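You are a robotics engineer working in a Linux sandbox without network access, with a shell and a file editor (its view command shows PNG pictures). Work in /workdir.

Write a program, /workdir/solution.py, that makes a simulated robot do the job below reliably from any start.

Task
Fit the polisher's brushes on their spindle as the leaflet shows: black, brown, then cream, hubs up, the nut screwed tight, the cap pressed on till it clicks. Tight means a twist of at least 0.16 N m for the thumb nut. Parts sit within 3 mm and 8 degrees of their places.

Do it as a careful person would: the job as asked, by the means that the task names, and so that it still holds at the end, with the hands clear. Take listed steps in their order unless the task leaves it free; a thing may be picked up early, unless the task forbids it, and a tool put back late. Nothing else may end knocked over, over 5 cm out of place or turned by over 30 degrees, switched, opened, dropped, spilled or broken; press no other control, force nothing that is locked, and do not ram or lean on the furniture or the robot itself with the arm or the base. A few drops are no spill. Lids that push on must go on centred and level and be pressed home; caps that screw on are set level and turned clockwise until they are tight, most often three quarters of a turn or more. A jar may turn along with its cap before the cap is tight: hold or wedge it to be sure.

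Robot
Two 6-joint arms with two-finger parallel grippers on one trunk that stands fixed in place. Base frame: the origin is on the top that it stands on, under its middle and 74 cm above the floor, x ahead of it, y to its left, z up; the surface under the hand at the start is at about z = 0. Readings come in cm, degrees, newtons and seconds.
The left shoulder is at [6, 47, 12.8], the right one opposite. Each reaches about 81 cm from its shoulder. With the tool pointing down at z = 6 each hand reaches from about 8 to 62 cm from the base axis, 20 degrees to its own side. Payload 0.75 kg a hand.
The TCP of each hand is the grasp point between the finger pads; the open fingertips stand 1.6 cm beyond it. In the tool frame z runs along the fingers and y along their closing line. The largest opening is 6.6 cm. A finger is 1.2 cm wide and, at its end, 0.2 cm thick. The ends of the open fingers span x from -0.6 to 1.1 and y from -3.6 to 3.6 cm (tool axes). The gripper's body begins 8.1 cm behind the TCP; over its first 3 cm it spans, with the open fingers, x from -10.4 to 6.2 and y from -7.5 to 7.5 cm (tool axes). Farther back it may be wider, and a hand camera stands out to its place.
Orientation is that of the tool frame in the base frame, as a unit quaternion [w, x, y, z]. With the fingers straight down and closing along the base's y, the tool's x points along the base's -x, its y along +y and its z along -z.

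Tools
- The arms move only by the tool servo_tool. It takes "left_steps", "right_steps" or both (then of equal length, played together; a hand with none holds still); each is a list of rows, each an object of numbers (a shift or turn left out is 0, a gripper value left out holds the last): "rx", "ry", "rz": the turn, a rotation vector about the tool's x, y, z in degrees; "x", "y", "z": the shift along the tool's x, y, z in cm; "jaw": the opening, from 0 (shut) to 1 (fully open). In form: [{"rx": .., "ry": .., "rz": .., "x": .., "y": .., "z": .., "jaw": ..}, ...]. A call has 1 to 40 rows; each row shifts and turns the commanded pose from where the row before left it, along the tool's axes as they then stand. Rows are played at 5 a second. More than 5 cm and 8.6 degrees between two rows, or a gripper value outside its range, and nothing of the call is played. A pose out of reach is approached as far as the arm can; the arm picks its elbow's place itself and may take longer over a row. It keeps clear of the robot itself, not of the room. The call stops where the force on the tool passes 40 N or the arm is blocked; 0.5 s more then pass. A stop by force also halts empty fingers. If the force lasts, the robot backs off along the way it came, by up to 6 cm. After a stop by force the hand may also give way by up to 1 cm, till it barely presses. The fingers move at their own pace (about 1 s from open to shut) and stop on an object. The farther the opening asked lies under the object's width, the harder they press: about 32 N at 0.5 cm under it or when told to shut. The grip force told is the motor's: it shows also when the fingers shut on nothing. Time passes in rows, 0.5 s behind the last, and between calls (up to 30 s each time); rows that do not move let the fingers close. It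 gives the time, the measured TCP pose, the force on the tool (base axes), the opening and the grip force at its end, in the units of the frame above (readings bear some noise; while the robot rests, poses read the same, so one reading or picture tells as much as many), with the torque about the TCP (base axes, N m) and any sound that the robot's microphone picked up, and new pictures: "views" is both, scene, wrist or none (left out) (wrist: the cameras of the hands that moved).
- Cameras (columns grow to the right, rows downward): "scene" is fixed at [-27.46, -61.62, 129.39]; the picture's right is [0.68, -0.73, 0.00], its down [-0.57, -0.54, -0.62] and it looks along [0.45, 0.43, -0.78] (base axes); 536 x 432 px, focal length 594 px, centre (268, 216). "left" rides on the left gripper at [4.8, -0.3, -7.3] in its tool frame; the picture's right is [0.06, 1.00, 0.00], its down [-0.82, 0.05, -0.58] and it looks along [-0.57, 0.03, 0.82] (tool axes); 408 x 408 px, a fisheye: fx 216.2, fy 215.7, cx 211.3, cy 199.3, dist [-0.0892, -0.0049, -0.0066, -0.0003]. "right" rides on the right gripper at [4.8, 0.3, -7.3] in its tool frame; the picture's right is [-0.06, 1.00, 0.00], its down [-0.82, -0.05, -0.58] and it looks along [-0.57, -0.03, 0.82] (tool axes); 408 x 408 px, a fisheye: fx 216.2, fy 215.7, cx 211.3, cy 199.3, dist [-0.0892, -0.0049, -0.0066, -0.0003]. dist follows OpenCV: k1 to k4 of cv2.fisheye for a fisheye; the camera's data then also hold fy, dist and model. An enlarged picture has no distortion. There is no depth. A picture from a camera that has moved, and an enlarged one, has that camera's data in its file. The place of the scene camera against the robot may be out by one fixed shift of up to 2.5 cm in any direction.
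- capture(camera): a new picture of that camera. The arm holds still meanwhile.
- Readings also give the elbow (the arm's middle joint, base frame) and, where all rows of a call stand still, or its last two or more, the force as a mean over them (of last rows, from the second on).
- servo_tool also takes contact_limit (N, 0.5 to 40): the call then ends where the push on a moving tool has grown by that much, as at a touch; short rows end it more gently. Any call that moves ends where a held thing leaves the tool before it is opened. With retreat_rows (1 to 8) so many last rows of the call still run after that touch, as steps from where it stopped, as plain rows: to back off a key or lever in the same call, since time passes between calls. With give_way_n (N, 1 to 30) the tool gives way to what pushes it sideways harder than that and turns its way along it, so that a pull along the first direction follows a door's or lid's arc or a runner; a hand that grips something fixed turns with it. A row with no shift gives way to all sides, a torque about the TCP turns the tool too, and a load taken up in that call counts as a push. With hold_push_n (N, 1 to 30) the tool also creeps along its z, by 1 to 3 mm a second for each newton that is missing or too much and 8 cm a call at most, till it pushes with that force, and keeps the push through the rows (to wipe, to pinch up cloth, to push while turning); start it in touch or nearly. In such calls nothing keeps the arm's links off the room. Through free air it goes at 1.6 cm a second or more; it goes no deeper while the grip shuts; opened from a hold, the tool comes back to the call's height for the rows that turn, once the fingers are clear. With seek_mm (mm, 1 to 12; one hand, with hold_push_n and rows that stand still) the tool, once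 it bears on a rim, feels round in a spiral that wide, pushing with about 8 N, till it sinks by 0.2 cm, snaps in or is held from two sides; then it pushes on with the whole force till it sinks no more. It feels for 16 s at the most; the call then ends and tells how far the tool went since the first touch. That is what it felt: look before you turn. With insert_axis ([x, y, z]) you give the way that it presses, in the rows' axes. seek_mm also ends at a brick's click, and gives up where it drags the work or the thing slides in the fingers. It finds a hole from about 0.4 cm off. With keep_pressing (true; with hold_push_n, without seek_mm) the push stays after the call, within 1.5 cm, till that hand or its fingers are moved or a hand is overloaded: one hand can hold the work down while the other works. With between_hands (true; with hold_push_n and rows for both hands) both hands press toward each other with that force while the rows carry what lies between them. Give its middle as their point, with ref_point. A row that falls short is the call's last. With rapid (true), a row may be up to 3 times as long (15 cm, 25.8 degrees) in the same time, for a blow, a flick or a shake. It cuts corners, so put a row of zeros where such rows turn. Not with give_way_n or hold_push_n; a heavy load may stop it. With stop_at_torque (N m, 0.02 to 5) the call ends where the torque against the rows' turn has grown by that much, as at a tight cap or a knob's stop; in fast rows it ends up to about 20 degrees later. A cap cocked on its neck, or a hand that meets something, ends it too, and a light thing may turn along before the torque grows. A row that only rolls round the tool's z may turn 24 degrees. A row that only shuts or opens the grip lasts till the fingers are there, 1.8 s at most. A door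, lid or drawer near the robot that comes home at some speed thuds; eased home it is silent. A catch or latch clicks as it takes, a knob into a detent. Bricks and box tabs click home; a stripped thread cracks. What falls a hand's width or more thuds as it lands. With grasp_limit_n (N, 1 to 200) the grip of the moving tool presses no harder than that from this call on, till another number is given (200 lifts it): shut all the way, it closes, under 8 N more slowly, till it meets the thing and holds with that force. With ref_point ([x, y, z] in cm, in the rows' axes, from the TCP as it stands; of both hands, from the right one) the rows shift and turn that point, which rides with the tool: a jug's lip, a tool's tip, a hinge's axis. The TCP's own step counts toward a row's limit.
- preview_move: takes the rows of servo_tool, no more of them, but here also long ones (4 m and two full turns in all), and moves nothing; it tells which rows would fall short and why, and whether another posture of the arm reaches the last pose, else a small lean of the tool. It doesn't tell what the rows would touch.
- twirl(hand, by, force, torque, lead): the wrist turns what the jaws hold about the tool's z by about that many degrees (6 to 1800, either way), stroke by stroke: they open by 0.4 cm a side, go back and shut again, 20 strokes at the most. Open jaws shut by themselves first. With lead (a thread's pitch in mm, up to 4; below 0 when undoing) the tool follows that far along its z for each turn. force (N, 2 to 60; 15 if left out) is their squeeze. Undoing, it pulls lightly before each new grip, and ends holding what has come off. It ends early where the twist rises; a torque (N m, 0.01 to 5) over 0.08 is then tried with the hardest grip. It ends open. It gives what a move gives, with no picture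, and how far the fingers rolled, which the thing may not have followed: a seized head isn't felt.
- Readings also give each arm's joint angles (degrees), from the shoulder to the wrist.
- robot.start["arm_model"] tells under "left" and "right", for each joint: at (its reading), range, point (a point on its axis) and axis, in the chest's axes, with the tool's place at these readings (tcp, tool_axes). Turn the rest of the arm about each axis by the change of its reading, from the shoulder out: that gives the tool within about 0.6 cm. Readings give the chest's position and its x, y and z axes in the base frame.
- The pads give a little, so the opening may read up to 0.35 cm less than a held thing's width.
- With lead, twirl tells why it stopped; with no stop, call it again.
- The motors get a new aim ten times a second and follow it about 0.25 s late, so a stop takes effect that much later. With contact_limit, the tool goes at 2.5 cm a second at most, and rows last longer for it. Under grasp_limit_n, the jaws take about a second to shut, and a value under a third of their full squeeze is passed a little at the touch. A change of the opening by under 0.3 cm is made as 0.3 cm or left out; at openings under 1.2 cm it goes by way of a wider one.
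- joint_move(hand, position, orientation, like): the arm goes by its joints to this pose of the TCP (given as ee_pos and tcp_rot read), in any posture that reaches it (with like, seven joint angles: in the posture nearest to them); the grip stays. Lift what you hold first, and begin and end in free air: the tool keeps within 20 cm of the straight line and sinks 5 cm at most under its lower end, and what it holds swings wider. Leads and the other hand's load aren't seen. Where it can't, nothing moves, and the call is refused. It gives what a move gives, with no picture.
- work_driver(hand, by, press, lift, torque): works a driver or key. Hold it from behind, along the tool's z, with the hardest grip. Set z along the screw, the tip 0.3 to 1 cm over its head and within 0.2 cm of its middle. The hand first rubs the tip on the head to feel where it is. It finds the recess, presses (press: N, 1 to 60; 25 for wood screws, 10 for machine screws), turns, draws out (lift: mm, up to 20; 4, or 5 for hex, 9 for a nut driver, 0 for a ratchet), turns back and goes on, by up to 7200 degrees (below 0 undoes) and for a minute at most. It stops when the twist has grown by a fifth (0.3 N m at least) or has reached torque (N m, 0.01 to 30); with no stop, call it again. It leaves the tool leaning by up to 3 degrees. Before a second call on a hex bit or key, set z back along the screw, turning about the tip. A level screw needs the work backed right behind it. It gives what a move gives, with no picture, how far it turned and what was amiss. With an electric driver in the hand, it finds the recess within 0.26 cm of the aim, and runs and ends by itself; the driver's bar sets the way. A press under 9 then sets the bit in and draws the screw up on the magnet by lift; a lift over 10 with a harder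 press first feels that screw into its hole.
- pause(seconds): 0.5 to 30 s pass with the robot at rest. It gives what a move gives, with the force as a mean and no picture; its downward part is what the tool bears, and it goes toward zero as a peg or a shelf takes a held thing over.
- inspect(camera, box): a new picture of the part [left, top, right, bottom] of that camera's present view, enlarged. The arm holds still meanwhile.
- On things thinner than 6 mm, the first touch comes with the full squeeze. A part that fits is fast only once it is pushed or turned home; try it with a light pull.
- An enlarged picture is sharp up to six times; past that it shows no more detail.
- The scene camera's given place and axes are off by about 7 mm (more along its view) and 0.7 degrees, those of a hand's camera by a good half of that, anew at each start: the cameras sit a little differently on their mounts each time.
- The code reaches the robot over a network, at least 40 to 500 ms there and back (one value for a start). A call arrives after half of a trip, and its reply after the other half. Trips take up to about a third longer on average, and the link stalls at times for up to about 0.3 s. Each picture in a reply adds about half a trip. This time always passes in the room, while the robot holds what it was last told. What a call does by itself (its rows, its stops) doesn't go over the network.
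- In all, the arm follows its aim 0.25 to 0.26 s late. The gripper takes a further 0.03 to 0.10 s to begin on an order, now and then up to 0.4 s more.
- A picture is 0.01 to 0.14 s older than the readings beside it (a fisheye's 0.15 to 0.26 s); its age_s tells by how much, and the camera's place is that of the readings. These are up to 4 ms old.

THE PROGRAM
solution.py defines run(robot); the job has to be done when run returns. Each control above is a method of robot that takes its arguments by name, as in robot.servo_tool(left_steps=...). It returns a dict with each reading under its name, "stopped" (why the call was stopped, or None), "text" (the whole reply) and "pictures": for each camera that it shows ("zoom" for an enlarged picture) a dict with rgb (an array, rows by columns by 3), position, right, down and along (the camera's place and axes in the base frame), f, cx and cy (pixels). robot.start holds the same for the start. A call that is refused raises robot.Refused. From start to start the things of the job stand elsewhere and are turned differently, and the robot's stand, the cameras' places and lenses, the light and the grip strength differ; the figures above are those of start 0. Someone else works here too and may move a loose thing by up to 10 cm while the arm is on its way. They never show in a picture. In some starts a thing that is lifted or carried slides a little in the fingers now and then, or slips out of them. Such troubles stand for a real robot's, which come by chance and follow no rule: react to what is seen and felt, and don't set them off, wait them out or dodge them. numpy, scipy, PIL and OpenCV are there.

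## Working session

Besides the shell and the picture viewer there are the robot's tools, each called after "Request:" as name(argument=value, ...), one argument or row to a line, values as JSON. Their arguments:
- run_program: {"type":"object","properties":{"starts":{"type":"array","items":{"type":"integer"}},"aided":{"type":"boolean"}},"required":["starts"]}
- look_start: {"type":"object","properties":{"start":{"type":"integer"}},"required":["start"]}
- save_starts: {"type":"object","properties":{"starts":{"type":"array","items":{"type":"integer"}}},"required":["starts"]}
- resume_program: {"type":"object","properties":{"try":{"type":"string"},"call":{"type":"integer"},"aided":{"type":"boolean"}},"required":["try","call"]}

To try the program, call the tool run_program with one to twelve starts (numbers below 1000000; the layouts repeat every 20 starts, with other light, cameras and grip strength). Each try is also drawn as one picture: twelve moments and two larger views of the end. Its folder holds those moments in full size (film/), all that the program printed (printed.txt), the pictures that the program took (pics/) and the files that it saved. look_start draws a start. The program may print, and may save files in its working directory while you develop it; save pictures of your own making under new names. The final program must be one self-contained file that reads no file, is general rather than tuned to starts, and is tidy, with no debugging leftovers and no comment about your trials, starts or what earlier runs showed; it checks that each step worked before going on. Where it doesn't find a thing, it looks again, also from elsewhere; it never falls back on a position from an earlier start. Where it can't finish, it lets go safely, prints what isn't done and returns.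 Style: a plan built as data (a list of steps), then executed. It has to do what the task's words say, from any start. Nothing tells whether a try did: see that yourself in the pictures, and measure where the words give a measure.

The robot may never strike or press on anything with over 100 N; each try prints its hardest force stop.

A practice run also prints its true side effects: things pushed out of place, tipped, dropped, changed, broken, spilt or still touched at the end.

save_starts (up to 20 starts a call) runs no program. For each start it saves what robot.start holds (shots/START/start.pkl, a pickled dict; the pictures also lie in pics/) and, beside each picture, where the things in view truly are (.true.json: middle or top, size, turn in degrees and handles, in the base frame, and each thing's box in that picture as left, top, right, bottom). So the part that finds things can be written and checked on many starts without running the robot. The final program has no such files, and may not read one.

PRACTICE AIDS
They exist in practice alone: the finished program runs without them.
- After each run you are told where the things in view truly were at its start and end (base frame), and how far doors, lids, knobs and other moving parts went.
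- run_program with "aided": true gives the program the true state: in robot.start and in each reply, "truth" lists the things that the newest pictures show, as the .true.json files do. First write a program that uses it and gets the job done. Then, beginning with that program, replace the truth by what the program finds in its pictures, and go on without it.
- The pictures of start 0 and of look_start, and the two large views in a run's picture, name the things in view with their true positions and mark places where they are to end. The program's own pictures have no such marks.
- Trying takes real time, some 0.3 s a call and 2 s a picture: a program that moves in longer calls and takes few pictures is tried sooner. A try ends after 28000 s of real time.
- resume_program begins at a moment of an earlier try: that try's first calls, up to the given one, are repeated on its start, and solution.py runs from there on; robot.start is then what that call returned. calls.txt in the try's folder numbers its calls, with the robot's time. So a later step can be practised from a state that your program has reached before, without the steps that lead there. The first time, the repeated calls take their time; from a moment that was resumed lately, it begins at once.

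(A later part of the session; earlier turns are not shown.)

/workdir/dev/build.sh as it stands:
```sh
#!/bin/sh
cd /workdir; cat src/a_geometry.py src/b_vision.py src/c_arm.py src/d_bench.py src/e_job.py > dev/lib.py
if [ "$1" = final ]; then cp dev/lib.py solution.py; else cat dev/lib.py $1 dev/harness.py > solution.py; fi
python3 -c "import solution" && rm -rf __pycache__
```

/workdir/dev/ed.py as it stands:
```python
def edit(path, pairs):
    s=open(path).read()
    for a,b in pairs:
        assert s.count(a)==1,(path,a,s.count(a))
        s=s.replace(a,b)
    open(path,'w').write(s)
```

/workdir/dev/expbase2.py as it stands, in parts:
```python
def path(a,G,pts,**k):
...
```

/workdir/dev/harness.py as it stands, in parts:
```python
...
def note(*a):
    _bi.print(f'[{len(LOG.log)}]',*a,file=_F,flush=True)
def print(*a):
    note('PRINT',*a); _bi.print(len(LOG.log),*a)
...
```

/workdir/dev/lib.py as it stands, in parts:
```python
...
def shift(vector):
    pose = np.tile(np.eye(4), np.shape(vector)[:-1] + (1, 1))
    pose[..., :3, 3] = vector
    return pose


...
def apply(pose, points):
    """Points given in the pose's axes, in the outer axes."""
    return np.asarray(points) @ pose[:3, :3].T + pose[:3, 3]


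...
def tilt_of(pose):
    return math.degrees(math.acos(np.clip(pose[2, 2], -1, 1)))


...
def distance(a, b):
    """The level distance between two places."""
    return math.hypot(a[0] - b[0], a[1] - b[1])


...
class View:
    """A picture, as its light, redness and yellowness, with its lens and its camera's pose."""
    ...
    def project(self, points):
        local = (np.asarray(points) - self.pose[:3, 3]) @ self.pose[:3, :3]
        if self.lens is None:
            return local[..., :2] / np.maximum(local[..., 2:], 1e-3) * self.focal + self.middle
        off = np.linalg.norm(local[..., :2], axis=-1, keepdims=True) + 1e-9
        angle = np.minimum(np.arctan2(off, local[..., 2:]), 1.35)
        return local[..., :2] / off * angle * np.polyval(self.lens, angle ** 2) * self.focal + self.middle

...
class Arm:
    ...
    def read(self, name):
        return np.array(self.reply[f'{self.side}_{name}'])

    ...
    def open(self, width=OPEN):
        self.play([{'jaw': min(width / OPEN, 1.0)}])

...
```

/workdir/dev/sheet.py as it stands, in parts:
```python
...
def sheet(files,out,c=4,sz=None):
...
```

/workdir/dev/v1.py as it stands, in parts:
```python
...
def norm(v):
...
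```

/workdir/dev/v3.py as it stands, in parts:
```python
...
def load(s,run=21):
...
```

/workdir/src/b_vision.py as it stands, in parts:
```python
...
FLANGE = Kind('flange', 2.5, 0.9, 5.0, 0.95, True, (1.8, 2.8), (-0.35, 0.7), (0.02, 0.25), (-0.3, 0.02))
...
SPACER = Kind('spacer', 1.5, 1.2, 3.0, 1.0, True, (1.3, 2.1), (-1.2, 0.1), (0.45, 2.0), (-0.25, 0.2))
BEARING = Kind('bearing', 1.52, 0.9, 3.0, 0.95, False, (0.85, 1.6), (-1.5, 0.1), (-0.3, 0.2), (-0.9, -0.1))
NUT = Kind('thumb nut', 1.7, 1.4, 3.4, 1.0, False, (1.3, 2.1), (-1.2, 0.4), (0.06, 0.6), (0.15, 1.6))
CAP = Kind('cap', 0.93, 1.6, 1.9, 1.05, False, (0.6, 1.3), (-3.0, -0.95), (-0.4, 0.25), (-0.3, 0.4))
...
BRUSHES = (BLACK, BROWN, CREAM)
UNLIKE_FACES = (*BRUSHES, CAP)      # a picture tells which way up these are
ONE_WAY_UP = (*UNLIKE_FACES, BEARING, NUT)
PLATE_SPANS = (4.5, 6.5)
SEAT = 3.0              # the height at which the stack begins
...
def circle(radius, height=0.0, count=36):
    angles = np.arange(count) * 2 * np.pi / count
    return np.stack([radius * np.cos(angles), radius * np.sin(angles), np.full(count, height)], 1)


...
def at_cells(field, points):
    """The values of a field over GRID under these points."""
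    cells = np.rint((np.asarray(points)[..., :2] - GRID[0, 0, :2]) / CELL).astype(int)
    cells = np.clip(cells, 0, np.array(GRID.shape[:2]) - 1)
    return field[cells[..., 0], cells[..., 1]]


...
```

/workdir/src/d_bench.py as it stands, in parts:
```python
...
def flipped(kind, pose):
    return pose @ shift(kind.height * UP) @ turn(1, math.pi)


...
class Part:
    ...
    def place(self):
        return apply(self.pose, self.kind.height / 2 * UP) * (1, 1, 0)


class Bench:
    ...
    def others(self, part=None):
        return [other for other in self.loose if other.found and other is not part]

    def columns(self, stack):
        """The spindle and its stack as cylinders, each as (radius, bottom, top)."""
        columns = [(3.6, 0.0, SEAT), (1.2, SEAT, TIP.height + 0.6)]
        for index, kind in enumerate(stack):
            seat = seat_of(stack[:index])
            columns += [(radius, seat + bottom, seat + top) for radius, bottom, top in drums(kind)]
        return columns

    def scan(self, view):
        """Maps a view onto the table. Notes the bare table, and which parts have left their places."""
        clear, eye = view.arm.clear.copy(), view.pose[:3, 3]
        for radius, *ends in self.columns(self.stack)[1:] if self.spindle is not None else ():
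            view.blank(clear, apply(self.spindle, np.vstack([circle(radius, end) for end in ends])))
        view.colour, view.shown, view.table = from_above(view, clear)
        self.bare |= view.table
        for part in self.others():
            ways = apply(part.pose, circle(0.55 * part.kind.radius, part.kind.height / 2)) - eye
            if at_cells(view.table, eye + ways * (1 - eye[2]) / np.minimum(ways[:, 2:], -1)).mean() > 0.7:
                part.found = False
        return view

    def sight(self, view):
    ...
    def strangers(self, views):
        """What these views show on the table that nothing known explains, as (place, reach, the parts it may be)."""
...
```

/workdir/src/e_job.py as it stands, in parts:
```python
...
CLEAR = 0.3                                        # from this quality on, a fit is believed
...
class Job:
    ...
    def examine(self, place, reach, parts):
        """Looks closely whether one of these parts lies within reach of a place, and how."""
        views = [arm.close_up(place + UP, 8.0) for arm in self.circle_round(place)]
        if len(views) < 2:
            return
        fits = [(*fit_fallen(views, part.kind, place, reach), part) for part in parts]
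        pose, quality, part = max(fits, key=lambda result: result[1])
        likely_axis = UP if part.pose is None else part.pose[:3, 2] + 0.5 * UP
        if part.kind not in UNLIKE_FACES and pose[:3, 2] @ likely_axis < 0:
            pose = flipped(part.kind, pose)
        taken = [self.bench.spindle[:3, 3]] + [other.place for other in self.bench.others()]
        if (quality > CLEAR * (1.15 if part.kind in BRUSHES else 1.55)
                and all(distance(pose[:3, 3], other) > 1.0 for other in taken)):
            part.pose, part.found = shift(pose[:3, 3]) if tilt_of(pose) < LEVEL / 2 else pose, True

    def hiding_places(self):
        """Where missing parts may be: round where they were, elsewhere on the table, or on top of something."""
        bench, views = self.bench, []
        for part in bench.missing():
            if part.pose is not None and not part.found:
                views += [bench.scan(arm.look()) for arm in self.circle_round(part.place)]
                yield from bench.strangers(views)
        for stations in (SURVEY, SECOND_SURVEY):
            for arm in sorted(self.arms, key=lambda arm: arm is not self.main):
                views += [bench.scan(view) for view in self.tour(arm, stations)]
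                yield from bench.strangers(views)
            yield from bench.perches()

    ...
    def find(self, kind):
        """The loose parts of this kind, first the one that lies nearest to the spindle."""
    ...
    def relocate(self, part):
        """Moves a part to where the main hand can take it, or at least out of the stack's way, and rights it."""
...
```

```bash
cd /workdir && cat > dev/ex_fallen.py <<'E'
import pickle,glob,sys,os,numpy as np
out=[]
for d in sorted(glob.glob('runs/0[23]*_start*')):
    if not os.path.exists(d+'/notes.txt') or not os.path.exists(d+'/log.pkl') or '  fallen' not in open(d+'/notes.txt').read(): continue
    start,log,notes=pickle.load(open(d+'/log.pkl','rb'))
    seen=set()
    for n in notes:
        if n['what']!='fallen': continue
        pics=[r['pictures']['zoom'] for nm,k,r in log[max(0,n['call']-40):n['call']] if nm=='inspect'][-len(n['poses']):]
        T=[t for t in (n['truth'] or []) if n['kind'].split()[-1] in t['name'] and ('flange' in n['kind'])==('flange' in t['name'])]
        t=min(T,key=lambda t:np.linalg.norm(np.array(t['centre'][:2])-n['guess'][:2])) if T else None
        real=t is not None and np.linalg.norm(np.array(t['centre'][:2])-n['guess'][:2])<n['reach']+1.5 and abs(t['centre'][2]-n['guess'][2])<6
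        if n['kind']!='bearing' and not real and len([s for s in seen if s==n['kind']]): continue
        if not real: seen.add(n['kind'])
        out.append(dict(run=d[5:],call=n['call'],kind=n['kind'],guess=n['guess'],reach=n['reach'],res=n['res'],q=n['q'],poses=n['poses'],pics=pics,t=t,real=real))
    del log,notes
pickle.dump(out,open('dev/fallen.pkl','wb'))
import collections
print(collections.Counter((o['kind'],bool(o['real']),o['real'] and 20<o['t']['tilt']<160) for o in out))
E
python3 dev/ex_fallen.py; ls -la dev/fallen.pkl; python3 - <<'E'
import pickle,sys,numpy as np,cv2
sys.path.insert(0,'/workdir/dev'); from sheet import sheet; import lib
F=pickle.load(open('/workdir/dev/fallen.pkl','rb')); items=[]
for o in F:
    if o['kind']=='bearing' and o['real'] and 20<o['t']['tilt']<160 and o['run'].startswith('037'):
        for p,pose in zip(o['pics'],o['poses']):
            v=lib.View(p); v.pose=pose
            c=v.project(lib.apply(o['res'],(0,0,.45))).astype(int); im=p['rgb'][max(c[1]-60,0):c[1]+60,max(c[0]-60,0):c[0]+60]
            items.append((f"{o['run'][-3:]} {o['call']} q{o['q']:.2f}",cv2.resize(im,(240,240),interpolation=cv2.INTER_CUBIC)))
sheet(items[:24],'/workdir/dev/s.png',6)
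E
```

```text
Counter({('bearing', False, np.False_): 76, ('flange', True, False): 30, ('black brush', True, False): 28, ('cream brush', True, False): 23, ('spacer', True, False): 22, ('thumb nut', True, False): 20, ('bearing', True, False): 9, ('spacer', True, True): 9, ('cap', True, False): 8, ('brown brush', True, False): 8, ('thumb nut', True, True): 7, ('bearing', True, True): 7, ('black brush', True, True): 6, ('flange', False, np.False_): 4, ('cap', False, np.False_): 3, ('spacer', False, np.False_): 3, ('cream brush', False, np.False_): 3, ('cap', True, True): 2, ('thumb nut', False, np.False_): 2, ('black brush', False, np.False_): 1})
-rw-r--r-- 1 agent agent 390580489 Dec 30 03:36 dev/fallen.pkl
```

View /workdir/dev/s.png

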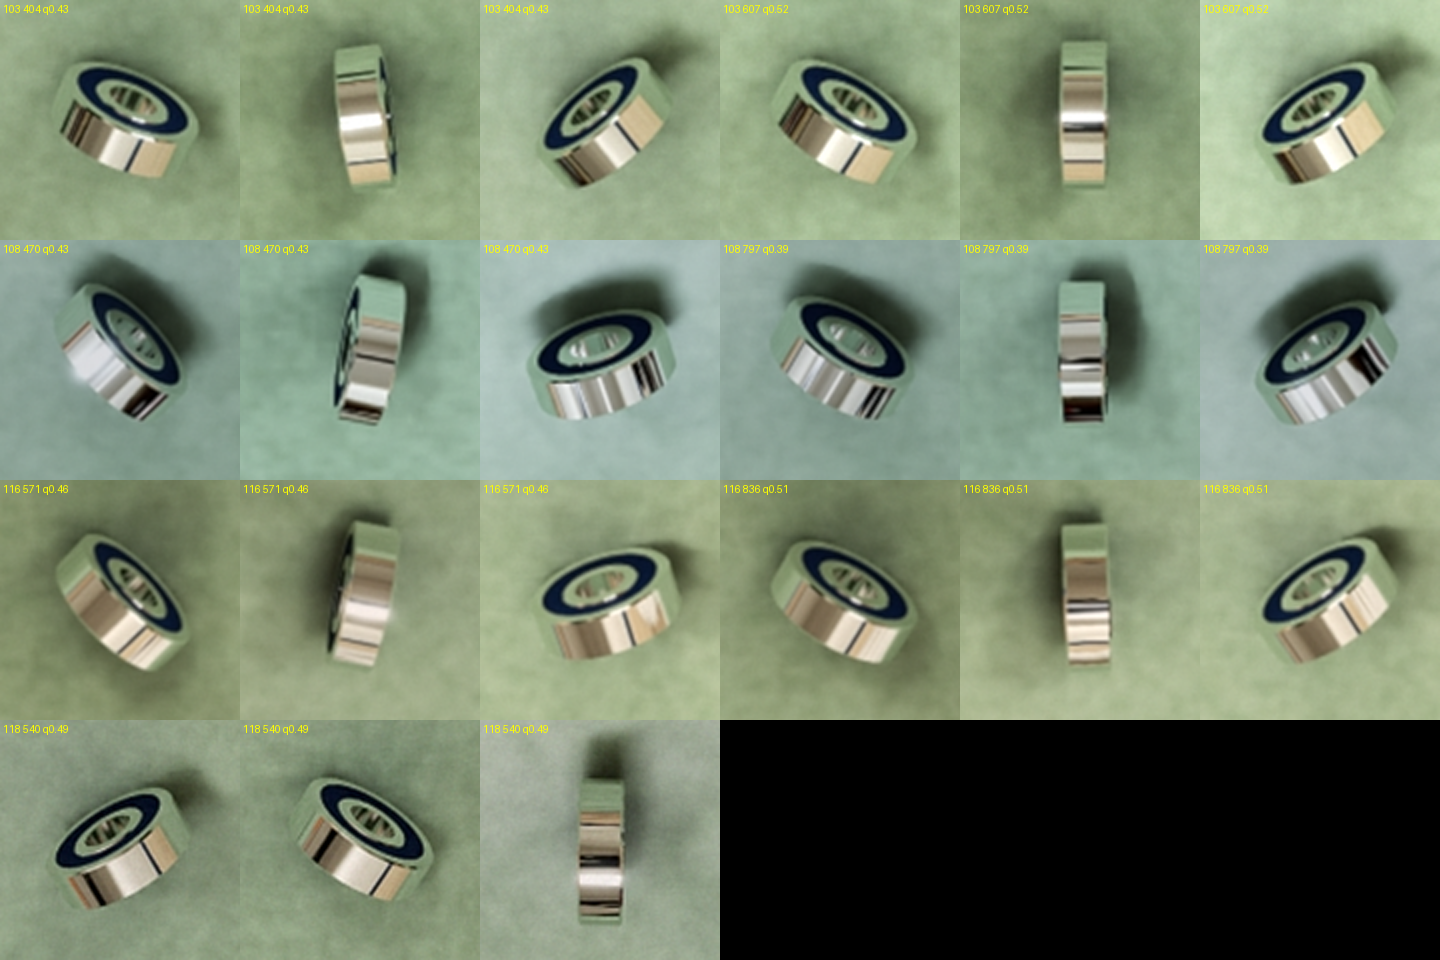

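```bash
cd /workdir && python3 - <<'E'
import pickle,sys,numpy as np
sys.path.insert(0,'dev'); import lib
np.set_printoptions(precision=1,suppress=True)
F=pickle.load(open('dev/fallen.pkl','rb'))
print('real, q<0.55')
for o in F:
    if o['real'] and o['q']<.55 and 'brush' not in o['kind']:
        k=[k for k in lib.KINDS if k.name==o['kind']][0]
        print(' ',o['run'],o['call'],o['kind'],'%.2f'%o['q'],lib.apply(o['res'],(0,0,k.height/2)),round(lib.tilt_of(o['res'])),o['t']['centre'],o['t']['tilt'])
print('false, q>0.3')
print([(o['kind'][:4],round(float(o['q']),2),o['guess'].round().astype(int).tolist()) for o in F if not o['real'] and o['q']>.3])
print('false on the open mat')
print([(o['kind'][:4],round(float(o['q']),2),o['guess'].round().astype(int).tolist()) for o in F if not o['real'] and 10<o['guess'][0]<58 and o['guess'][2]==0])
E
sed -n '/put bearing right \[ 44/,/put bearing right \[ 40/p' runs/037_start116/notes.txt | grep "close\|pick" | cut -c1-150; grep "close bearing\|held bearing" runs/037_start1{18,03}/notes.txt | sed 's/  */ /g' | cut -c10-160
```

```text
real, q<0.55
  028_start10 996 cap 0.49 [31.4 -4.7 16.6] 0 [31.1, -5.0, 16.7] 0
  028_start4 678 spacer 0.37 [31.6 15.9  6.8] 0 [30.8, 16.0, 8.1] 180
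  028_start4 834 spacer 0.36 [31.7 15.9  6.8] 0 [30.8, 16.0, 8.1] 180
  028_start4 984 spacer 0.31 [29.2 19.2 12.4] 90 [30.8, 16.0, 8.1] 180
  028_start4 1090 spacer 0.28 [31.6 15.8 11.5] 0 [30.8, 16.0, 8.1] 180
  028_start4 1250 spacer 0.28 [31.6 15.8 11.5] 0 [30.8, 16.0, 8.1] 180
  028_start4 1386 spacer 0.34 [33.2 19.3 12.4] 90 [30.8, 16.0, 8.1] 180
  028_start4 1492 spacer 0.34 [30.8 19.8 12.4] 90 [30.8, 16.0, 8.1] 180
  028_start4 1598 spacer 0.30 [29.7 19.7 12.4] 90 [30.8, 16.0, 8.1] 180
  028_start4 1704 spacer 0.30 [31.7 16.3 11.5] 0 [30.8, 16.0, 8.1] 180
  028_start4 1810 spacer 0.27 [31.6 15.7 11.5] 0 [30.8, 16.0, 8.1] 180
  028_start7 313 spacer 0.52 [ 58.3 -17.6   1.7] 90 [58.9, -17.5, 1.5] 90
  028_start7 373 spacer 0.53 [ 58.3 -17.6   1.8] 90 [58.9, -17.5, 1.5] 90
  028_start7 413 spacer 0.53 [ 58.4 -17.7   1.8] 90 [58.9, -17.5, 1.5] 90
  034_start207 656 cap 0.55 [43.3  3.7  0.8] 0 [43.8, 3.9, 0.8] 0
  035_start119 780 thumb nut 0.33 [36.   1.  19.2] 5 [35.8, 1.0, 19.6] 180
  035_start119 791 thumb nut 0.29 [37.1 -0.1 17.4] 90 [35.8, 1.0, 19.6] 180
  035_start119 1077 thumb nut 0.45 [35.9  0.9 18.7] 0 [35.8, 1.0, 19.6] 180
  035_start119 1088 thumb nut 0.21 [35.4  1.6 16.4] 0 [35.8, 1.0, 19.6] 180
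  035_start121 788 flange 0.16 [29.7  1.1  8.7] 90 [30.8, 1.0, 3.5] 0
  035_start121 799 flange 0.35 [29.9  7.3  2.9] 90 [30.8, 1.0, 3.5] 0
  037_start103 404 bearing 0.43 [46.4 44.3  1.6] 93 [47.0, 44.0, 1.5] 90
  037_start103 607 bearing 0.52 [46.3 44.4  1.7] 90 [47.0, 44.0, 1.5] 90
  037_start103 861 thumb nut 0.51 [40.2 25.7  1.9] 90 [40.7, 25.4, 1.7] 90
  037_start108 470 bearing 0.43 [16.5  8.3  1.9] 90 [16.7, 8.0, 1.5] 90
  037_start108 797 bearing 0.39 [16.4  8.3  2. ] 93 [16.7, 8.0, 1.5] 90
  037_start116 571 bearing 0.46 [ 43.2 -60.6   1.9] 90 [43.8, -60.6, 1.5] 90
  037_start116 836 bearing 0.51 [ 43.3 -60.7   1.8] 90 [43.8, -60.6, 1.5] 90
  037_start118 540 bearing 0.49 [28.2 13.8  1.5] 90 [27.8, 13.8, 1.5] 90
  037_start118 708 thumb nut 0.55 [22.3 10.2  2. ] 88 [21.9, 10.3, 1.7] 90
  037_start118 805 thumb nut 0.53 [21.7  9.9  1.9] 90 [21.4, 10.1, 1.7] 90
false, q>0.3
[('cap', 0.32, [2, -6, 0]), ('spac', 0.34, [32, 16, 0]), ('spac', 0.73, [13, 1, 0]), ('spac', 0.35, [32, 16, 6]), ('bear', 0.4, [32, 16, 0]), ('bear', 0.35, [50, 47, 2]), ('flan', 0.68, [8, 3, 0]), ('bear', 0.44, [6, -36, 0]), ('bear', 0.31, [62, 0, 0]), ('bear', 0.3, [63, 13, 0]), ('bear', 0.33, [77, -25, 0]), ('bear', 0.32, [72, 14, 0]), ('bear', 0.38, [-4, -6, 0]), ('bear', 0.44, [-1, 56, 0]), ('bear', 0.3, [36, 11, 16]), ('bear', 0.37, [-5, -6, 0]), ('bear', 0.35, [-5, -4, 0]), ('bear', 0.32, [-6, -7, 0]), ('bear', 0.32, [30, 1, 0]), ('bear', 0.31, [-11, 33, 0]), ('bear', 0.4, [30, 1, 0]), ('bear', 0.38, [-3, -6, 0]), ('bear', 0.34, [-11, 39, 0]), ('bear', 0.32, [30, 1, 0]), ('bear', 0.33, [64, -28, 0]), ('bear', 0.32, [66, -14, 0]), ('bear', 0.32, [-5, 5, 0]), ('bear', 0.33, [-8, -26, 0]), ('bear', 0.32, [-6, 2, 0]), ('bear', 0.47, [4, -36, 0]), ('bear', 0.49, [61, -16, 0]), ('bear', 0.77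, [21, 10, 0])]
false on the open mat
[('spac', 0.73, [13, 1, 0]), ('bear', 0.06, [12, -78, 0]), ('cap', 0.21, [40, 12, 0]), ('bear', 0.77, [21, 10, 0])]
[745] pick bearing right [ 61.78 -16.96   0.  ] lean 0 slant 180 swing -30 FACES
[750]   close bearing [ 61.35 -16.94   1.05] -> [ 61.31 -17.76   0.96] tilt 71.4 q 0.43 ([43.8, -60.6, 1.5], -142.0, 90)
[838] pick bearing right [ 43.28 -60.69   0.  ] lean -30 slant 60 swing -34 
[843]   close bearing [ 43.01 -60.33   1.77] -> [ 43.01 -60.31   1.53] tilt 90.0 q 0.59 ([43.8, -60.6, 1.5], -142.0, 90)
start118/notes.txt:[120] close bearing [34.42 9.28 0. ] -> [34.48 9.14 -0.03] tilt 0.0 q 0.69 ([34.2, 9.3, 0.5], 7.0, 0)
start118/notes.txt:[131] held bearing d [0.06 0.09 0.05] at [34.92 22.31 7.48] tilt 0.6 yaw 35.3 q 0.75 ([34.7, 22.4, 7.8], 45.0, 1)
start118/notes.txt:[486] close bearing [36. 20. 0.9] -> [35.94 19.97 0.87] tilt 180.0 q 0.78 ([35.7, 20.0, 0.5], 44.0, 0)
start118/notes.txt:[496] held bearing d [0.08 0.04 0.02] at [22.11 16.68 6.8 ] tilt 91.1 yaw 60.0 q 0.69 ([22.4, 16.7, 6.7], 66.0, 90)
start118/notes.txt:[548] close bearing [27.74 13.97 1.52] -> [27.98 14.57 1.1 ] tilt 90.0 q 0.5 ([27.8, 13.8, 1.5], 66.0, 90)
start118/notes.txt:[594] close bearing [21.19 9.66 0. ] -> [21.13 9.78 0.14] tilt 0.0 q 0.72 None
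start118/notes.txt:[603] held bearing d [ 0.15 -0.07 -0.15] at [36.54 0.84 22.97] tilt 1.0 yaw 27.3 q 0.76 ([36.3, 1.0, 23.4], 149.0, 179)
start118/notes.txt:[616] held bearing d [-0.02 0.03 -0.01] at [36.08 0.79 21.07] tilt 3.7 yaw 27.0 q 0.71 ([35.8, 1.0, 21.5], 148.0, 176)
start103/notes.txt:[62] close bearing [27.92 9.05 0. ] -> [27.97 9.14 -0.03] tilt 0.0 q 0.85 ([28.3, 8.9, 0.5], 3.0, 0)
start103/notes.txt:[71] held bearing d [-0.05 0.04 0.08] at [44.03 44.18 7.96] tilt 0.4 yaw 23.4 q 0.74 ([44.7, 43.8, 8.5], 26.0, 0)
start103/notes.txt:[364] close bearing [46. 44. 0.9] -> [46.16 44.04 0.71] tilt 180.0 q 0.83 ([46.7, 43.7, 0.5], 27.0, 0)
start103/notes.txt:[375] held bearing d [-0.11 0.03 0.11] at [40.49 48.01 6.7 ] tilt 90.2 yaw 53.0 q 0.71 ([41.6, 47.3, 6.8], 52.0, 89)
start103/notes.txt:[614] close bearing [45.96 44.62 1.69] -> [46.06 44.59 1.31] tilt 90.0 q 0.59 ([47.0, 44.0, 1.5], 53.0, 90)
start103/notes.txt:[625] held bearing d [-0.04 -0.03 0.01] at [38.22 29.47 6.39] tilt 0.6 yaw 56.0 q 0.72 ([38.8, 29.1, 6.9], 41.0, 178)
start103/notes.txt:[638] close bearing [40. 26. 0.] -> [40.12 25.92 -0.05] tilt 0.0 q 0.82 None
start103/notes.txt:[647] held bearing d [-0.05 0.01 0.07] at [35.38 11.17 23.59] tilt 0.2 yaw 56.3 q 0.77 ([35.7, 10.8, 24.0], 37.0, 180)
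start103/notes.txt:[652] held bearing d [ 0.04 -0.03 -0.05] at [35.58 11.27 21.02] tilt 0.2 yaw 57.2 q 0.78 ([35.9, 11.0, 21.4], 38.0, 180)
```

```bash
cd /workdir && rm dev/fallen.pkl && python3 - <<'E'
import sys; sys.path.insert(0,'dev')
from ed import edit
edit('src/b_vision.py',[
("ONE_WAY_UP = (*UNLIKE_FACES, BEARING, NUT)\n","ONE_WAY_UP = (*UNLIKE_FACES, NUT)   # the nut's shows only when its thread takes\n"),
])
edit('src/d_bench.py',[
("""    def columns(self, stack):
""","""    def in_the_open(self, place, kind):
        \"\"\"Whether such a part would have only bare table round it at this place.\"\"\"
        return place[2] == 0 and at_cells(self.bare, place + circle(kind.radius + 2.0)).mean() > 0.9

    def columns(self, stack):
"""),
])
edit('src/e_job.py',[
("""        if (quality > CLEAR * (1.15 if part.kind in BRUSHES else 1.55)
                and all(distance(pose[:3, 3], other) > 1.0 for other in taken)):
""","""        distinct = part.kind in BRUSHES or self.bench.in_the_open(place, part.kind)
        if quality > CLEAR * (1.15 if distinct else 1.55) and all(distance(pose[:3, 3], other) > 1 for other in taken):
"""),
("""                yield from bench.strangers(views)
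        for stations""","""                yield from bench.strangers(views)
                if bench.in_the_open(part.place, part.kind):
                    yield part.place, 3.0, [part]
        for stations"""),
])
E
cat > dev/x_edge.py <<'E'

# ---- dev experiment: stand small parts on their rims, and forget it
XI = set()
_fit = Job.fit
def fit_(job, kind):
    key = (kind, len(job.bench.stack))
    if kind in (BEARING, SPACER, FLANGE, CAP) and key not in XI and len(job.bench.stack) > 3:
        part = job.find(kind)[0]; XI.add(key); note('EDGE', kind.name)
        global ONE_WAY_UP
        keep = ONE_WAY_UP; ONE_WAY_UP = (*keep, kind); was = part.pose
        try:
            part.pose = flipped(kind, part.pose); job.relocate(part)
        finally: ONE_WAY_UP = keep
        part.pose, part.found = shift(part.place + (1.5, 1.0, 0)), False
    _fit(job, kind)
fit_.__name__ = 'fit'
Job.fit = fit_
E
sh dev/build.sh dev/x_edge.py; awk 'length>120{print FILENAME":"FNR": "$0}' src/*.py
```

```text
(no output)
```

Request:
run_program(
  starts=[108,116,105,111],
  aided=true,
)

```text
start 108: the program ran to its end; ended at 1942 s after 1144 calls; force stops 1, the hardest at 45 N; side effects: none; picture: runs/038_start108/film.png
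truly, at the start (base frame, cm): brush flange middle [48.2, 5.4, 0.5], turned 94.0 degrees; wheel brush middle [52.9, 23.6, 1.8], turned -14.0 degrees; spacer ring middle [23.5, 9.5, 0.6], turned 70.0 degrees; wheel brush middle [26.1, -28.0, 1.8], turned -33.0 degrees; spacer ring middle [45.0, -1.5, 0.6], turned 171.0 degrees; wheel brush middle [32.8, 20.1, 1.8], turned 111.0 degrees; brush flange middle [22.9, 2.8, 0.5], turned 173.0 degrees; ball bearing middle [34.0, -8.9, 0.5], turned 15.0 degrees; thumb nut middle [20.7, -6.6, 0.7], turned -101.0 degrees; end cap middle [28.1, -10.6, 0.8], turned -41.0 degrees; leaflet middle [62.3, -34.4, 13.3], turned -102.0 degrees
truly, at the end (base frame, cm): brush flange middle [30.8, 1.0, 17.5], turned 30.0 degrees; wheel brush middle [30.8, 1.0, 5.7], turned -31.0 degrees; wheel brush middle [30.8, 1.0, 10.5], turned 32.0 degrees; wheel brush middle [30.8, 1.0, 15.3], turned 90.0 degrees; ball bearing middle [30.8, 1.0, 18.4], turned -29.0 degrees; thumb nut middle [30.8, 1.0, 19.7], turned -74.0 degrees; end cap middle [30.8, 1.0, 21.6], turned 92.0 degrees
510 Mishap: the flange is not where it was.
1140 All steps are done.
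cpu 70 calls 1144

start 116: the program ran to its end; ended at 1571 s after 1008 calls; force stops 2, the hardest at 44 N; side effects: none; picture: runs/038_start116/film.png
truly, at the start (base frame, cm): brush flange middle [15.5, -2.3, 0.5], turned -147.0 degrees; wheel brush middle [40.5, 9.8, 1.8], turned 52.0 degrees; spacer ring middle [32.9, 31.1, 0.6], turned -67.0 degrees; wheel brush middle [44.8, -32.4, 1.8], turned 131.0 degrees; spacer ring middle [39.5, -18.4, 0.6], turned -159.0 degrees; wheel brush middle [45.3, 26.4, 1.8], turned 125.0 degrees; brush flange middle [43.8, -49.5, 0.5], turned 36.0 degrees; ball bearing middle [28.1, -14.5, 0.5], turned 164.0 degrees; thumb nut middle [43.4, -8.5, 0.7], turned -74.0 degrees; end cap middle [34.3, -19.4, 0.8], turned 30.0 degrees
truly, at the end (base frame, cm): wheel brush middle [35.8, -9.0, 5.7], turned 30.0 degrees; spacer ring middle [35.8, -9.0, 12.9], turned -150.0 degrees; wheel brush middle [35.8, -9.0, 10.5], turned 148.0 degrees; spacer ring middle [35.8, -9.0, 8.1], turned 148.0 degrees; wheel brush middle [35.8, -9.0, 15.3], turned 29.0 degrees; brush flange middle [35.8, -9.0, 17.5], turned -30.0 degrees; ball bearing middle [35.8, -9.0, 18.4], turned 173.0 degrees; thumb nut middle [35.8, -9.0, 19.7], turned -172.0 degrees; end cap middle [35.8, -9.0, 21.6], turned -80.0 degrees
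235 Mishap: the spacer is not in the fingers.
1004 All steps are done.
cpu 55 calls 1008

start 105: the program ran to its end; ended at 2524 s after 1518 calls; force stops 1, the hardest at 41 N; side effects: none; picture: runs/038_start105/film.png
truly, at the start (base frame, cm): brush flange middle [31.8, -3.7, 0.5], turned -5.0 degrees; wheel brush middle [42.0, 3.5, 1.8], turned -173.0 degrees; spacer ring middle [12.8, 20.5, 0.6], turned 143.0 degrees; wheel brush middle [48.8, -10.3, 1.8], turned -92.0 degrees; spacer ring middle [37.1, -15.3, 0.6], turned 66.0 degrees; wheel brush middle [25.1, 46.8, 1.8], turned -169.0 degrees; brush flange middle [23.2, -21.9, 0.5], turned 7.0 degrees; ball bearing middle [16.4, -6.7, 0.5], turned -156.0 degrees; thumb nut middle [26.1, 19.7, 0.7], turned 82.0 degrees; end cap middle [18.5, -12.0, 0.8], turned 91.0 degrees
truly, at the end (base frame, cm): wheel brush middle [30.8, 6.0, 5.7], turned -150.0 degrees; spacer ring middle [30.8, 6.0, 12.9], turned 147.0 degrees; wheel brush middle [30.8, 6.0, 10.5], turned -91.0 degrees; spacer ring middle [30.8, 6.0, 8.1], turned 30.0 degrees; wheel brush middle [30.8, 6.0, 15.3], turned 154.0 degrees; brush flange middle [30.8, 6.0, 17.5], turned 90.0 degrees; ball bearing middle [30.8, 6.0, 18.4], turned -136.0 degrees; thumb nut middle [30.8, 6.0, 19.7], turned 78.0 degrees; end cap middle [30.8, 6.0, 21.6], turned 174.0 degrees
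290 Mishap: stopped in row 19 (left hand): the held thing left the tool; the commanded pose is now the measured one.
362 Mishap: stopped in row 4 (left hand): the held thing left the tool; the commanded pose is now the measured one.
701 Mishap: the flange is not where it was.
952 Mishap: the flange was not found.
998 Mishap: the flange cannot be brought within reach.
1395 Mishap: the cap is not where it was.
1514 All steps are done.
cpu 177 calls 1518

start 111: the program ran to its end; ended at 2379 s after 1484 calls; force stops 1, the hardest at 43 N; side effects: none; picture: runs/038_start111/film.png
truly, at the start (base frame, cm): brush flange middle [48.9, 12.7, 0.5], turned 73.0 degrees; wheel brush middle [43.0, 25.4, 1.8], turned 2.0 degrees; spacer ring middle [26.7, 8.0, 0.6], turned -82.0 degrees; wheel brush middle [42.5, -4.4, 1.8], turned -61.0 degrees; spacer ring middle [15.2, 17.3, 0.6], turned 76.0 degrees; wheel brush middle [36.0, 46.7, 1.8], turned -154.0 degrees; brush flange middle [49.8, -18.7, 0.5], turned -112.0 degrees; ball bearing middle [16.3, -0.4, 0.5], turned -120.0 degrees; thumb nut middle [33.6, 22.8, 0.7], turned -168.0 degrees; end cap middle [42.2, 7.6, 0.8], turned 149.0 degrees
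truly, at the end (base frame, cm): wheel brush middle [35.8, 11.0, 5.7], turned -30.0 degrees; wheel brush middle [35.8, 11.0, 10.5], turned -90.0 degrees; spacer ring middle [35.8, 11.0, 12.9], turned -30.0 degrees; wheel brush middle [35.8, 11.0, 15.3], turned 150.0 degrees; brush flange middle [35.8, 11.0, 17.5], turned 29.0 degrees; ball bearing middle [35.8, 11.0, 18.4], turned -78.0 degrees; thumb nut middle [35.8, 11.0, 19.7], turned -160.0 degrees; end cap middle [35.8, 11.0, 21.6], turned -172.0 degrees
121 Mishap: stopped in row 4 (left hand): the held thing left the tool; the commanded pose is now the measured one.
852 Mishap: the flange was not found.
966 Mishap: stopped in row 4 (left hand): the held thing left the tool; the commanded pose is now the measured one.
1042 Mishap: stopped in row 4 (left hand): the held thing left the tool; the commanded pose is now the measured one.
1107 Mishap: stopped in row 4 (left hand): the held thing left the tool; the commanded pose is now the measured one.
1480 All steps are done.
cpu 168 calls 1484
```

```bash
cd /workdir; for s in 108 105 111; do echo == $s; sed -n '/EDGE flange/,/EDGE bearing/p' runs/038_start$s/notes.txt | grep "fallen\|put \|pick\|close\|PRINT\|AFTER" | sed 's/  */ /g' | cut -c1-135 | awk '!/fallen/ || !/\[ ?-[0-9]+\.[0-9]* +-?[0-9.]+ 0\. ?\]/' | head -24; done; sed -n '/EDGE cap/,$p' runs/038_start105/notes.txt | grep "fallen\|put \|pick\|close\|PRINT" | sed 's/  */ /g' | cut -c1-135
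```

```text
== 108
[454] pick flange left [47.8 5.79 0. ] lean -40 slant 140 swing 104 
[461] close flange [47.8 5.79 0.9 ] -> [47.65 5.52 0.43] tilt 180.0 q 0.75 ([48.2, 5.4, 0.5], 94.0, 0)
[470] put flange left [46. 54. 0.]
[503] fallen flange [47.58 54.98 0. ] 3.0 3 -> [45.95 54.59 2.5 ] tilt 90.0 head 165 q 0.51 ([46.6, 54.3, 2.5], 77.0, 90)
[505] pick flange left [45.95 54.59 0. ] lean -40 slant 50 swing 154 
[510] close flange [46.39 54.48 2.5 ] -> [46.39 54.57 2.68] tilt 90.0 q 0.54 ([46.6, 54.3, 2.5], 77.0, 90)
[510] PRINT Mishap: the flange is not where it was.
[533] fallen flange [45.95 54.59 0. ] 3.0 3 -> [45.87 54.7 2.96] tilt 90.8 head 167 q 0.47 ([46.6, 54.3, 2.5], 77.0, 90)
[535] pick flange left [45.87 54.7 0. ] lean 50 slant -41 swing -24 
[540] close flange [46.31 54.6 2.96] -> [46.52 54.67 2.65] tilt 90.8 q 0.58 ([46.6, 54.3, 2.5], 77.0, 90)
[547] put flange left [34. 18. 0.]
[557] pick flange left [34. 18. 0.] lean 30 slant 30 swing -16 
[563] close flange [34. 18. 0.] -> [34.17 17.84 -0.1 ] tilt 0.0 q 0.68 ([34.5, 17.7, 0.5], 22.0, 0)
== 105
[420] pick flange left [ 23.55 -22.2 0. ] lean 45 slant -135 swing -16 
[426] close flange [ 23.55 -22.2 0.9 ] -> [ 23.53 -22.16 0.9 ] tilt 180.0 q 0.69 ([23.2, -21.9, 0.5], 7.0, 0)
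[433] put flange left [14. 8. 0.]
[466] fallen flange [15.45 8.73 0. ] 1.66 3 -> [14.09 8.71 2.41] tilt 83.3 head 52 q 0.34 ([13.7, 8.7, 2.5], 140.0, 90)
[568] fallen flange [31.25 5.7 15.75] 5.25 3 -> [29.29 10.01 18.25] tilt 90.0 head 30 q 0.25 ([13.7, 8.7, 2.5], 140.0, 90)
[579] fallen flange [31.25 5.7 0.35] 6.5 3 -> [26.57 2.91 2.85] tilt 90.0 head 0 q 0.25 ([13.7, 8.7, 2.5], 140.0, 90)
[657] fallen flange [ 15.88 -81.06 0. ] 3.01 3 -> [ 19.22 -83.9 1.82] tilt 110.1 head 90 q 0.31 ([13.7, 8.7, 2.5], 140.0, 90)
[693] fallen flange [14.42 9.13 0. ] 1.97 3 -> [14.02 8.27 2.5 ] tilt 90.0 head 45 q 0.38 ([13.7, 8.7, 2.5], 140.0, 90)
[696] pick flange left [14.02 8.27 0. ] lean 20 slant 66 swing -147 FACES
[701] close flange [13.7 7.95 2.5 ] -> [14.71 7.26 2.64] tilt 90.0 q 0.37 ([13.7, 8.7, 2.5], 140.0, 90)
[701] PRINT Mishap: the flange is not where it was.
[737] fallen flange [14.91 8.28 0. ] 1.71 3 -> [14.07 8.28 2.5 ] tilt 90.0 head 45 q 0.32 ([13.7, 8.7, 2.5], 140.0, 90)
[852] fallen flange [31.25 5.7 15.75] 5.25 3 -> [29.44 10.11 16.2 ] tilt 0.0 head 0 q 0.23 ([13.7, 8.7, 2.5], 140.0, 90)
[863] fallen flange [31.25 5.7 0.35] 6.5 3 -> [30.41 12.36 2.85] tilt 90.0 head 90 q 0.22 ([13.7, 8.7, 2.5], 140.0, 90)
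[952] fallen flange [ 15.25 -80.94 0. ] 3.37 3 -> [ 17.91 -83.75 3.17] tilt 106.4 head 90 q 0.39 ([13.7, 8.7, 2.5], 140.0, 90)
[952] PRINT Mishap: the flange was not found.
[975] fallen flange [15.39 9.17 0. ] 1.46 3 -> [13.98 8.27 2.5 ] tilt 90.0 head 45 q 0.36 ([13.7, 8.7, 2.5], 140.0, 90)
[978] pick flange left [13.98 8.27 0. ] lean 20 slant -64 swing 33 FACES
[983] close flange [13.66 7.95 2.5 ] -> [14.24 7.36 2.02] tilt 90.0 q 0.5 ([13.7, 8.7, 2.5], 140.0, 90)
[990] put flange left [40. 26. 0.]
[998] PRINT Mishap: the flange cannot be brought within reach.
[1021] fallen flange [37.66 26.49 0. ] 2.28 3 -> [37.7 26.59 0.45] tilt 0.0 head 0 q 0.7 ([37.3, 26.8, 0.5], 112.0, 0)
[1022] pick flange left [37.7 26.59 0. ] lean 30 slant 30 swing -16 
[1027] close flange [37.7 26.59 0. ] -> [37.84 26.5 0.12] tilt 0.0 q 0.66 ([37.3, 26.8, 0.5], 112.0, 0)
== 111
[392] pick flange right [ 49.88 -18.34 0. ] lean -40 slant 140 swing 80 
[399] close flange [ 49.88 -18.34 0.9 ] -> [ 49.92 -18.44 0.68] tilt 180.0 q 0.68 ([49.8, -18.7, 0.5], -112.0, 0)
[407] put flange right [26. -2. 0.]
[443] fallen flange [64.74 -3.92 0. ] 2.77 3 -> [64.22 -0.86 0.45] tilt 0.0 head 0 q 0.14 ([35.8, 11.0, 3.5], 90.0, 0)
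[452] fallen flange [64.39 4.41 0. ] 2.1 2 -> [61.99 6.52 3.21] tilt 103.9 head 59 q 0.2 ([35.8, 11.0, 3.5], 90.0, 0)
[474] fallen flange [27.67 -0.92 0. ] 3.0 3 -> [26.94 -1.49 2. ] tilt 90.0 head 43 q 0.3 ([26.2, -2.6, 2.5], 132.0, 90)
[501] fallen flange [61.89 8.38 0. ] 2.08 3 -> [61.05 9.48 1.82] tilt 110.2 head 175 q 0.2 ([35.8, 11.0, 3.5], 90.0, 0)
[539] fallen flange [60.25 3.12 0. ] 1.79 2 -> [60.04 1.44 2.15] tilt 69.8 head 2 q 0.18 ([35.8, 11.0, 3.5], 90.0, 0)
[550] fallen flange [35.89 11.26 15.75] 5.25 3 -> [36.28 15.81 16.2 ] tilt 0.0 head 0 q 0.22 ([35.8, 11.0, 3.5], 90.0, 0)
[561] fallen flange [35.89 11.26 0.35] 6.5 3 -> [34.83 17.89 2.91] tilt 103.4 head 90 q 0.29 ([35.8, 11.0, 3.5], 90.0, 0)
[610] fallen flange [63.48 5.7 0. ] 3.62 3 -> [60.9 9.11 2.16] tilt 108.7 head 175 q 0.14 ([35.8, 11.0, 3.5], 90.0, 0)
[621] fallen flange [66.01 -5.19 0. ] 1.57 2 -> [68.23 -7.34 0.45] tilt 0.0 head 0 q 0.08 ([35.8, 11.0, 3.5], 90.0, 0)
[632] fallen flange [ 14.59 -76.31 0. ] 3.75 3 -> [ 18.96 -78.37 3.12] tilt 106.5 head 90 q 0.44 ([26.2, -2.6, 2.5], 132.0, 90)
[652] fallen flange [60. -0.25 0. ] 1.56 2 -> [60.65 -0.43 2.5 ] tilt 90.0 head 165 q 0.11 ([35.8, 11.0, 3.5], 90.0, 0)
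[663] fallen flange [60.25 2.75 0. ] 1.56 3 -> [60.13 2.14 2.38] tilt 70.1 head -4 q 0.23 ([35.8, 11.0, 3.5], 90.0, 0)
[671] fallen flange [64.12 -3.9 0. ] 2.62 2 -> [63.93 -3.22 0.45] tilt 0.0 head 0 q 0.19 ([35.8, 11.0, 3.5], 90.0, 0)
[679] fallen flange [63.64 3.46 0. ] 2.29 2 -> [66.26 5.66 2.5 ] tilt 90.0 head 75 q 0.17 ([35.8, 11.0, 3.5], 90.0, 0)
[701] fallen flange [27.67 -0.92 0. ] 3.0 3 -> [26.42 -1.49 2.55] tilt 76.6 head 46 q 0.3 ([26.2, -2.6, 2.5], 132.0, 90)
[728] fallen flange [63.27 5.82 0. ] 3.71 3 -> [60.91 9.16 1.79] tilt 108.6 head 175 q 0.22 ([35.8, 11.0, 3.5], 90.0, 0)
[769] fallen flange [ 16.28 -86.06 0. ] 3.18 3 -> [ 15.67 -85.33 0.45] tilt 0.0 head 0 q 0.06 ([26.2, -2.6, 2.5], 132.0, 90)
[781] fallen flange [35.89 11.26 15.75] 5.25 3 -> [36.67 15.94 16.2 ] tilt 0.0 head 0 q 0.23 ([35.8, 11.0, 3.5], 90.0, 0)
[792] fallen flange [35.89 11.26 0.35] 6.5 3 -> [36.24 17.71 2.41] tilt 103.4 head 90 q 0.27 ([35.8, 11.0, 3.5], 90.0, 0)
[841] fallen flange [62.34 1.63 0. ] 5.91 2 -> [61.04 -2.22 2.57] tilt 75.0 head 27 q 0.21 ([35.8, 11.0, 3.5], 90.0, 0)
[852] fallen flange [ 14.79 -76.3 0. ] 3.79 3 -> [ 12.75 -79.18 2.31] tilt 110.1 head 91 q 0.17 ([26.2, -2.6, 2.5], 132.0, 90)
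[1389] pick cap left [ 18.88 -12.24 0. ] lean 40 slant -140 swing 0 
[1395] close cap [ 18.88 -12.24 1.6 ] -> [ 18.9 -12.18 1.49] tilt 180.0 q 0.31 ([18.5, -12.0, 0.8], 91.0, 0)
[1395] PRINT Mishap: the cap is not where it was.
[1419] fallen cap [ 18.89 -12.27 0. ] 1.37 3 -> [ 18.96 -12.12 0.8 ] tilt 0.0 head 0 q 0.82 ([18.5, -12.0, 0.8], 91.0, 0)
[1445] pick cap left [ 18.96 -12.12 0. ] lean 20 slant 20 swing -48 
[1451] close cap [ 18.96 -12.12 0. ] -> [ 18.94 -12.06 -0.11] tilt 0.0 q 0.86 ([18.5, -12.0, 0.8], 91.0, 0)
[1457] put cap left [16. 8. 0.]
[1467] pick cap left [16. 8. 0.] lean 30 slant 30 swing -16 
[1473] close cap [16. 8. 0.] -> [16.15 7.92 0.02] tilt 0.0 q 0.84 ([15.8, 8.3, 0.8], 141.0, 0)
[1514] PRINT All steps are done.
```

```bash
cd /workdir && python3 - <<'E'
import sys; sys.path.insert(0,'dev')
from ed import edit
edit('src/d_bench.py',[
("""        for part in self.others():
            ways = apply(part.pose, circle(0.55 * part.kind.radius, part.kind.height / 2)) - eye
            if at_cells(view.table, eye + ways * (1 - eye[2]) / np.minimum(ways[:, 2:], -1)).mean() > 0.7:
                part.found = False
""","""        for part in self.others():
            ways = apply(part.pose, circle(0.55 * part.kind.radius, part.kind.height / 2)) - eye
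            looks_bare = at_cells(view.table, eye + ways * (1 - eye[2]) / np.minimum(ways[:, 2:], -1)).mean() > 0.7
            if looks_bare and abs(part.pose[2, 2]) > 0.7:       # on its rim, a bright part mirrors the table
                part.found = False
"""),
])
E
sh dev/build.sh final && cp -r src bak/src9 && awk 'length>120' solution.py | wc -l; grep -n -i "truth\|open(['\"]\|pickle\|note(\|harness\|start [0-9]\|trial\b" solution.py | grep -v on_trial; wc -l solution.py; md5sum solution.py; tail -32 solution.py
```

```text
0
1657 solution.py
4a53a5dcd5d28b84b3d866ce93b0edaf  solution.py
        return False


PLAN = [
    ('survey the table', Job.survey),
    ("locate the spindle's tip", Job.locate_tip),
    ('move aside what lies too near the spindle', Job.arrange),
    ('fit the lower flange', Job.fit, FLANGE),
    ('fit the black brush', Job.fit, BLACK),
    ('fit the lower spacer', Job.fit, SPACER),
    ('fit the brown brush', Job.fit, BROWN),
    ('fit the upper spacer', Job.fit, SPACER),
    ('fit the cream brush', Job.fit, CREAM),
    ('fit the upper flange', Job.fit, FLANGE),
    ('fit the bearing', Job.fit, BEARING),
    ('press the bearing home', Job.seat_bearing),
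    ('set the thumb nut on', Job.fit, NUT),
    ('screw the thumb nut tight', Job.tighten),
    ('set the cap on', Job.fit, CAP),
    ('press the cap till it clicks', Job.click_cap),
]


def run(robot):
    job = Job(robot)
    for index, (_, *step) in enumerate(PLAN):
        if not job.attempt(*step):
            print('Not done: ' + '; '.join(name for name, *_ in PLAN[index:]) + '.')
            break
    else:
        print('All steps are done.')
    job.attempt(Job.withdraw)
```

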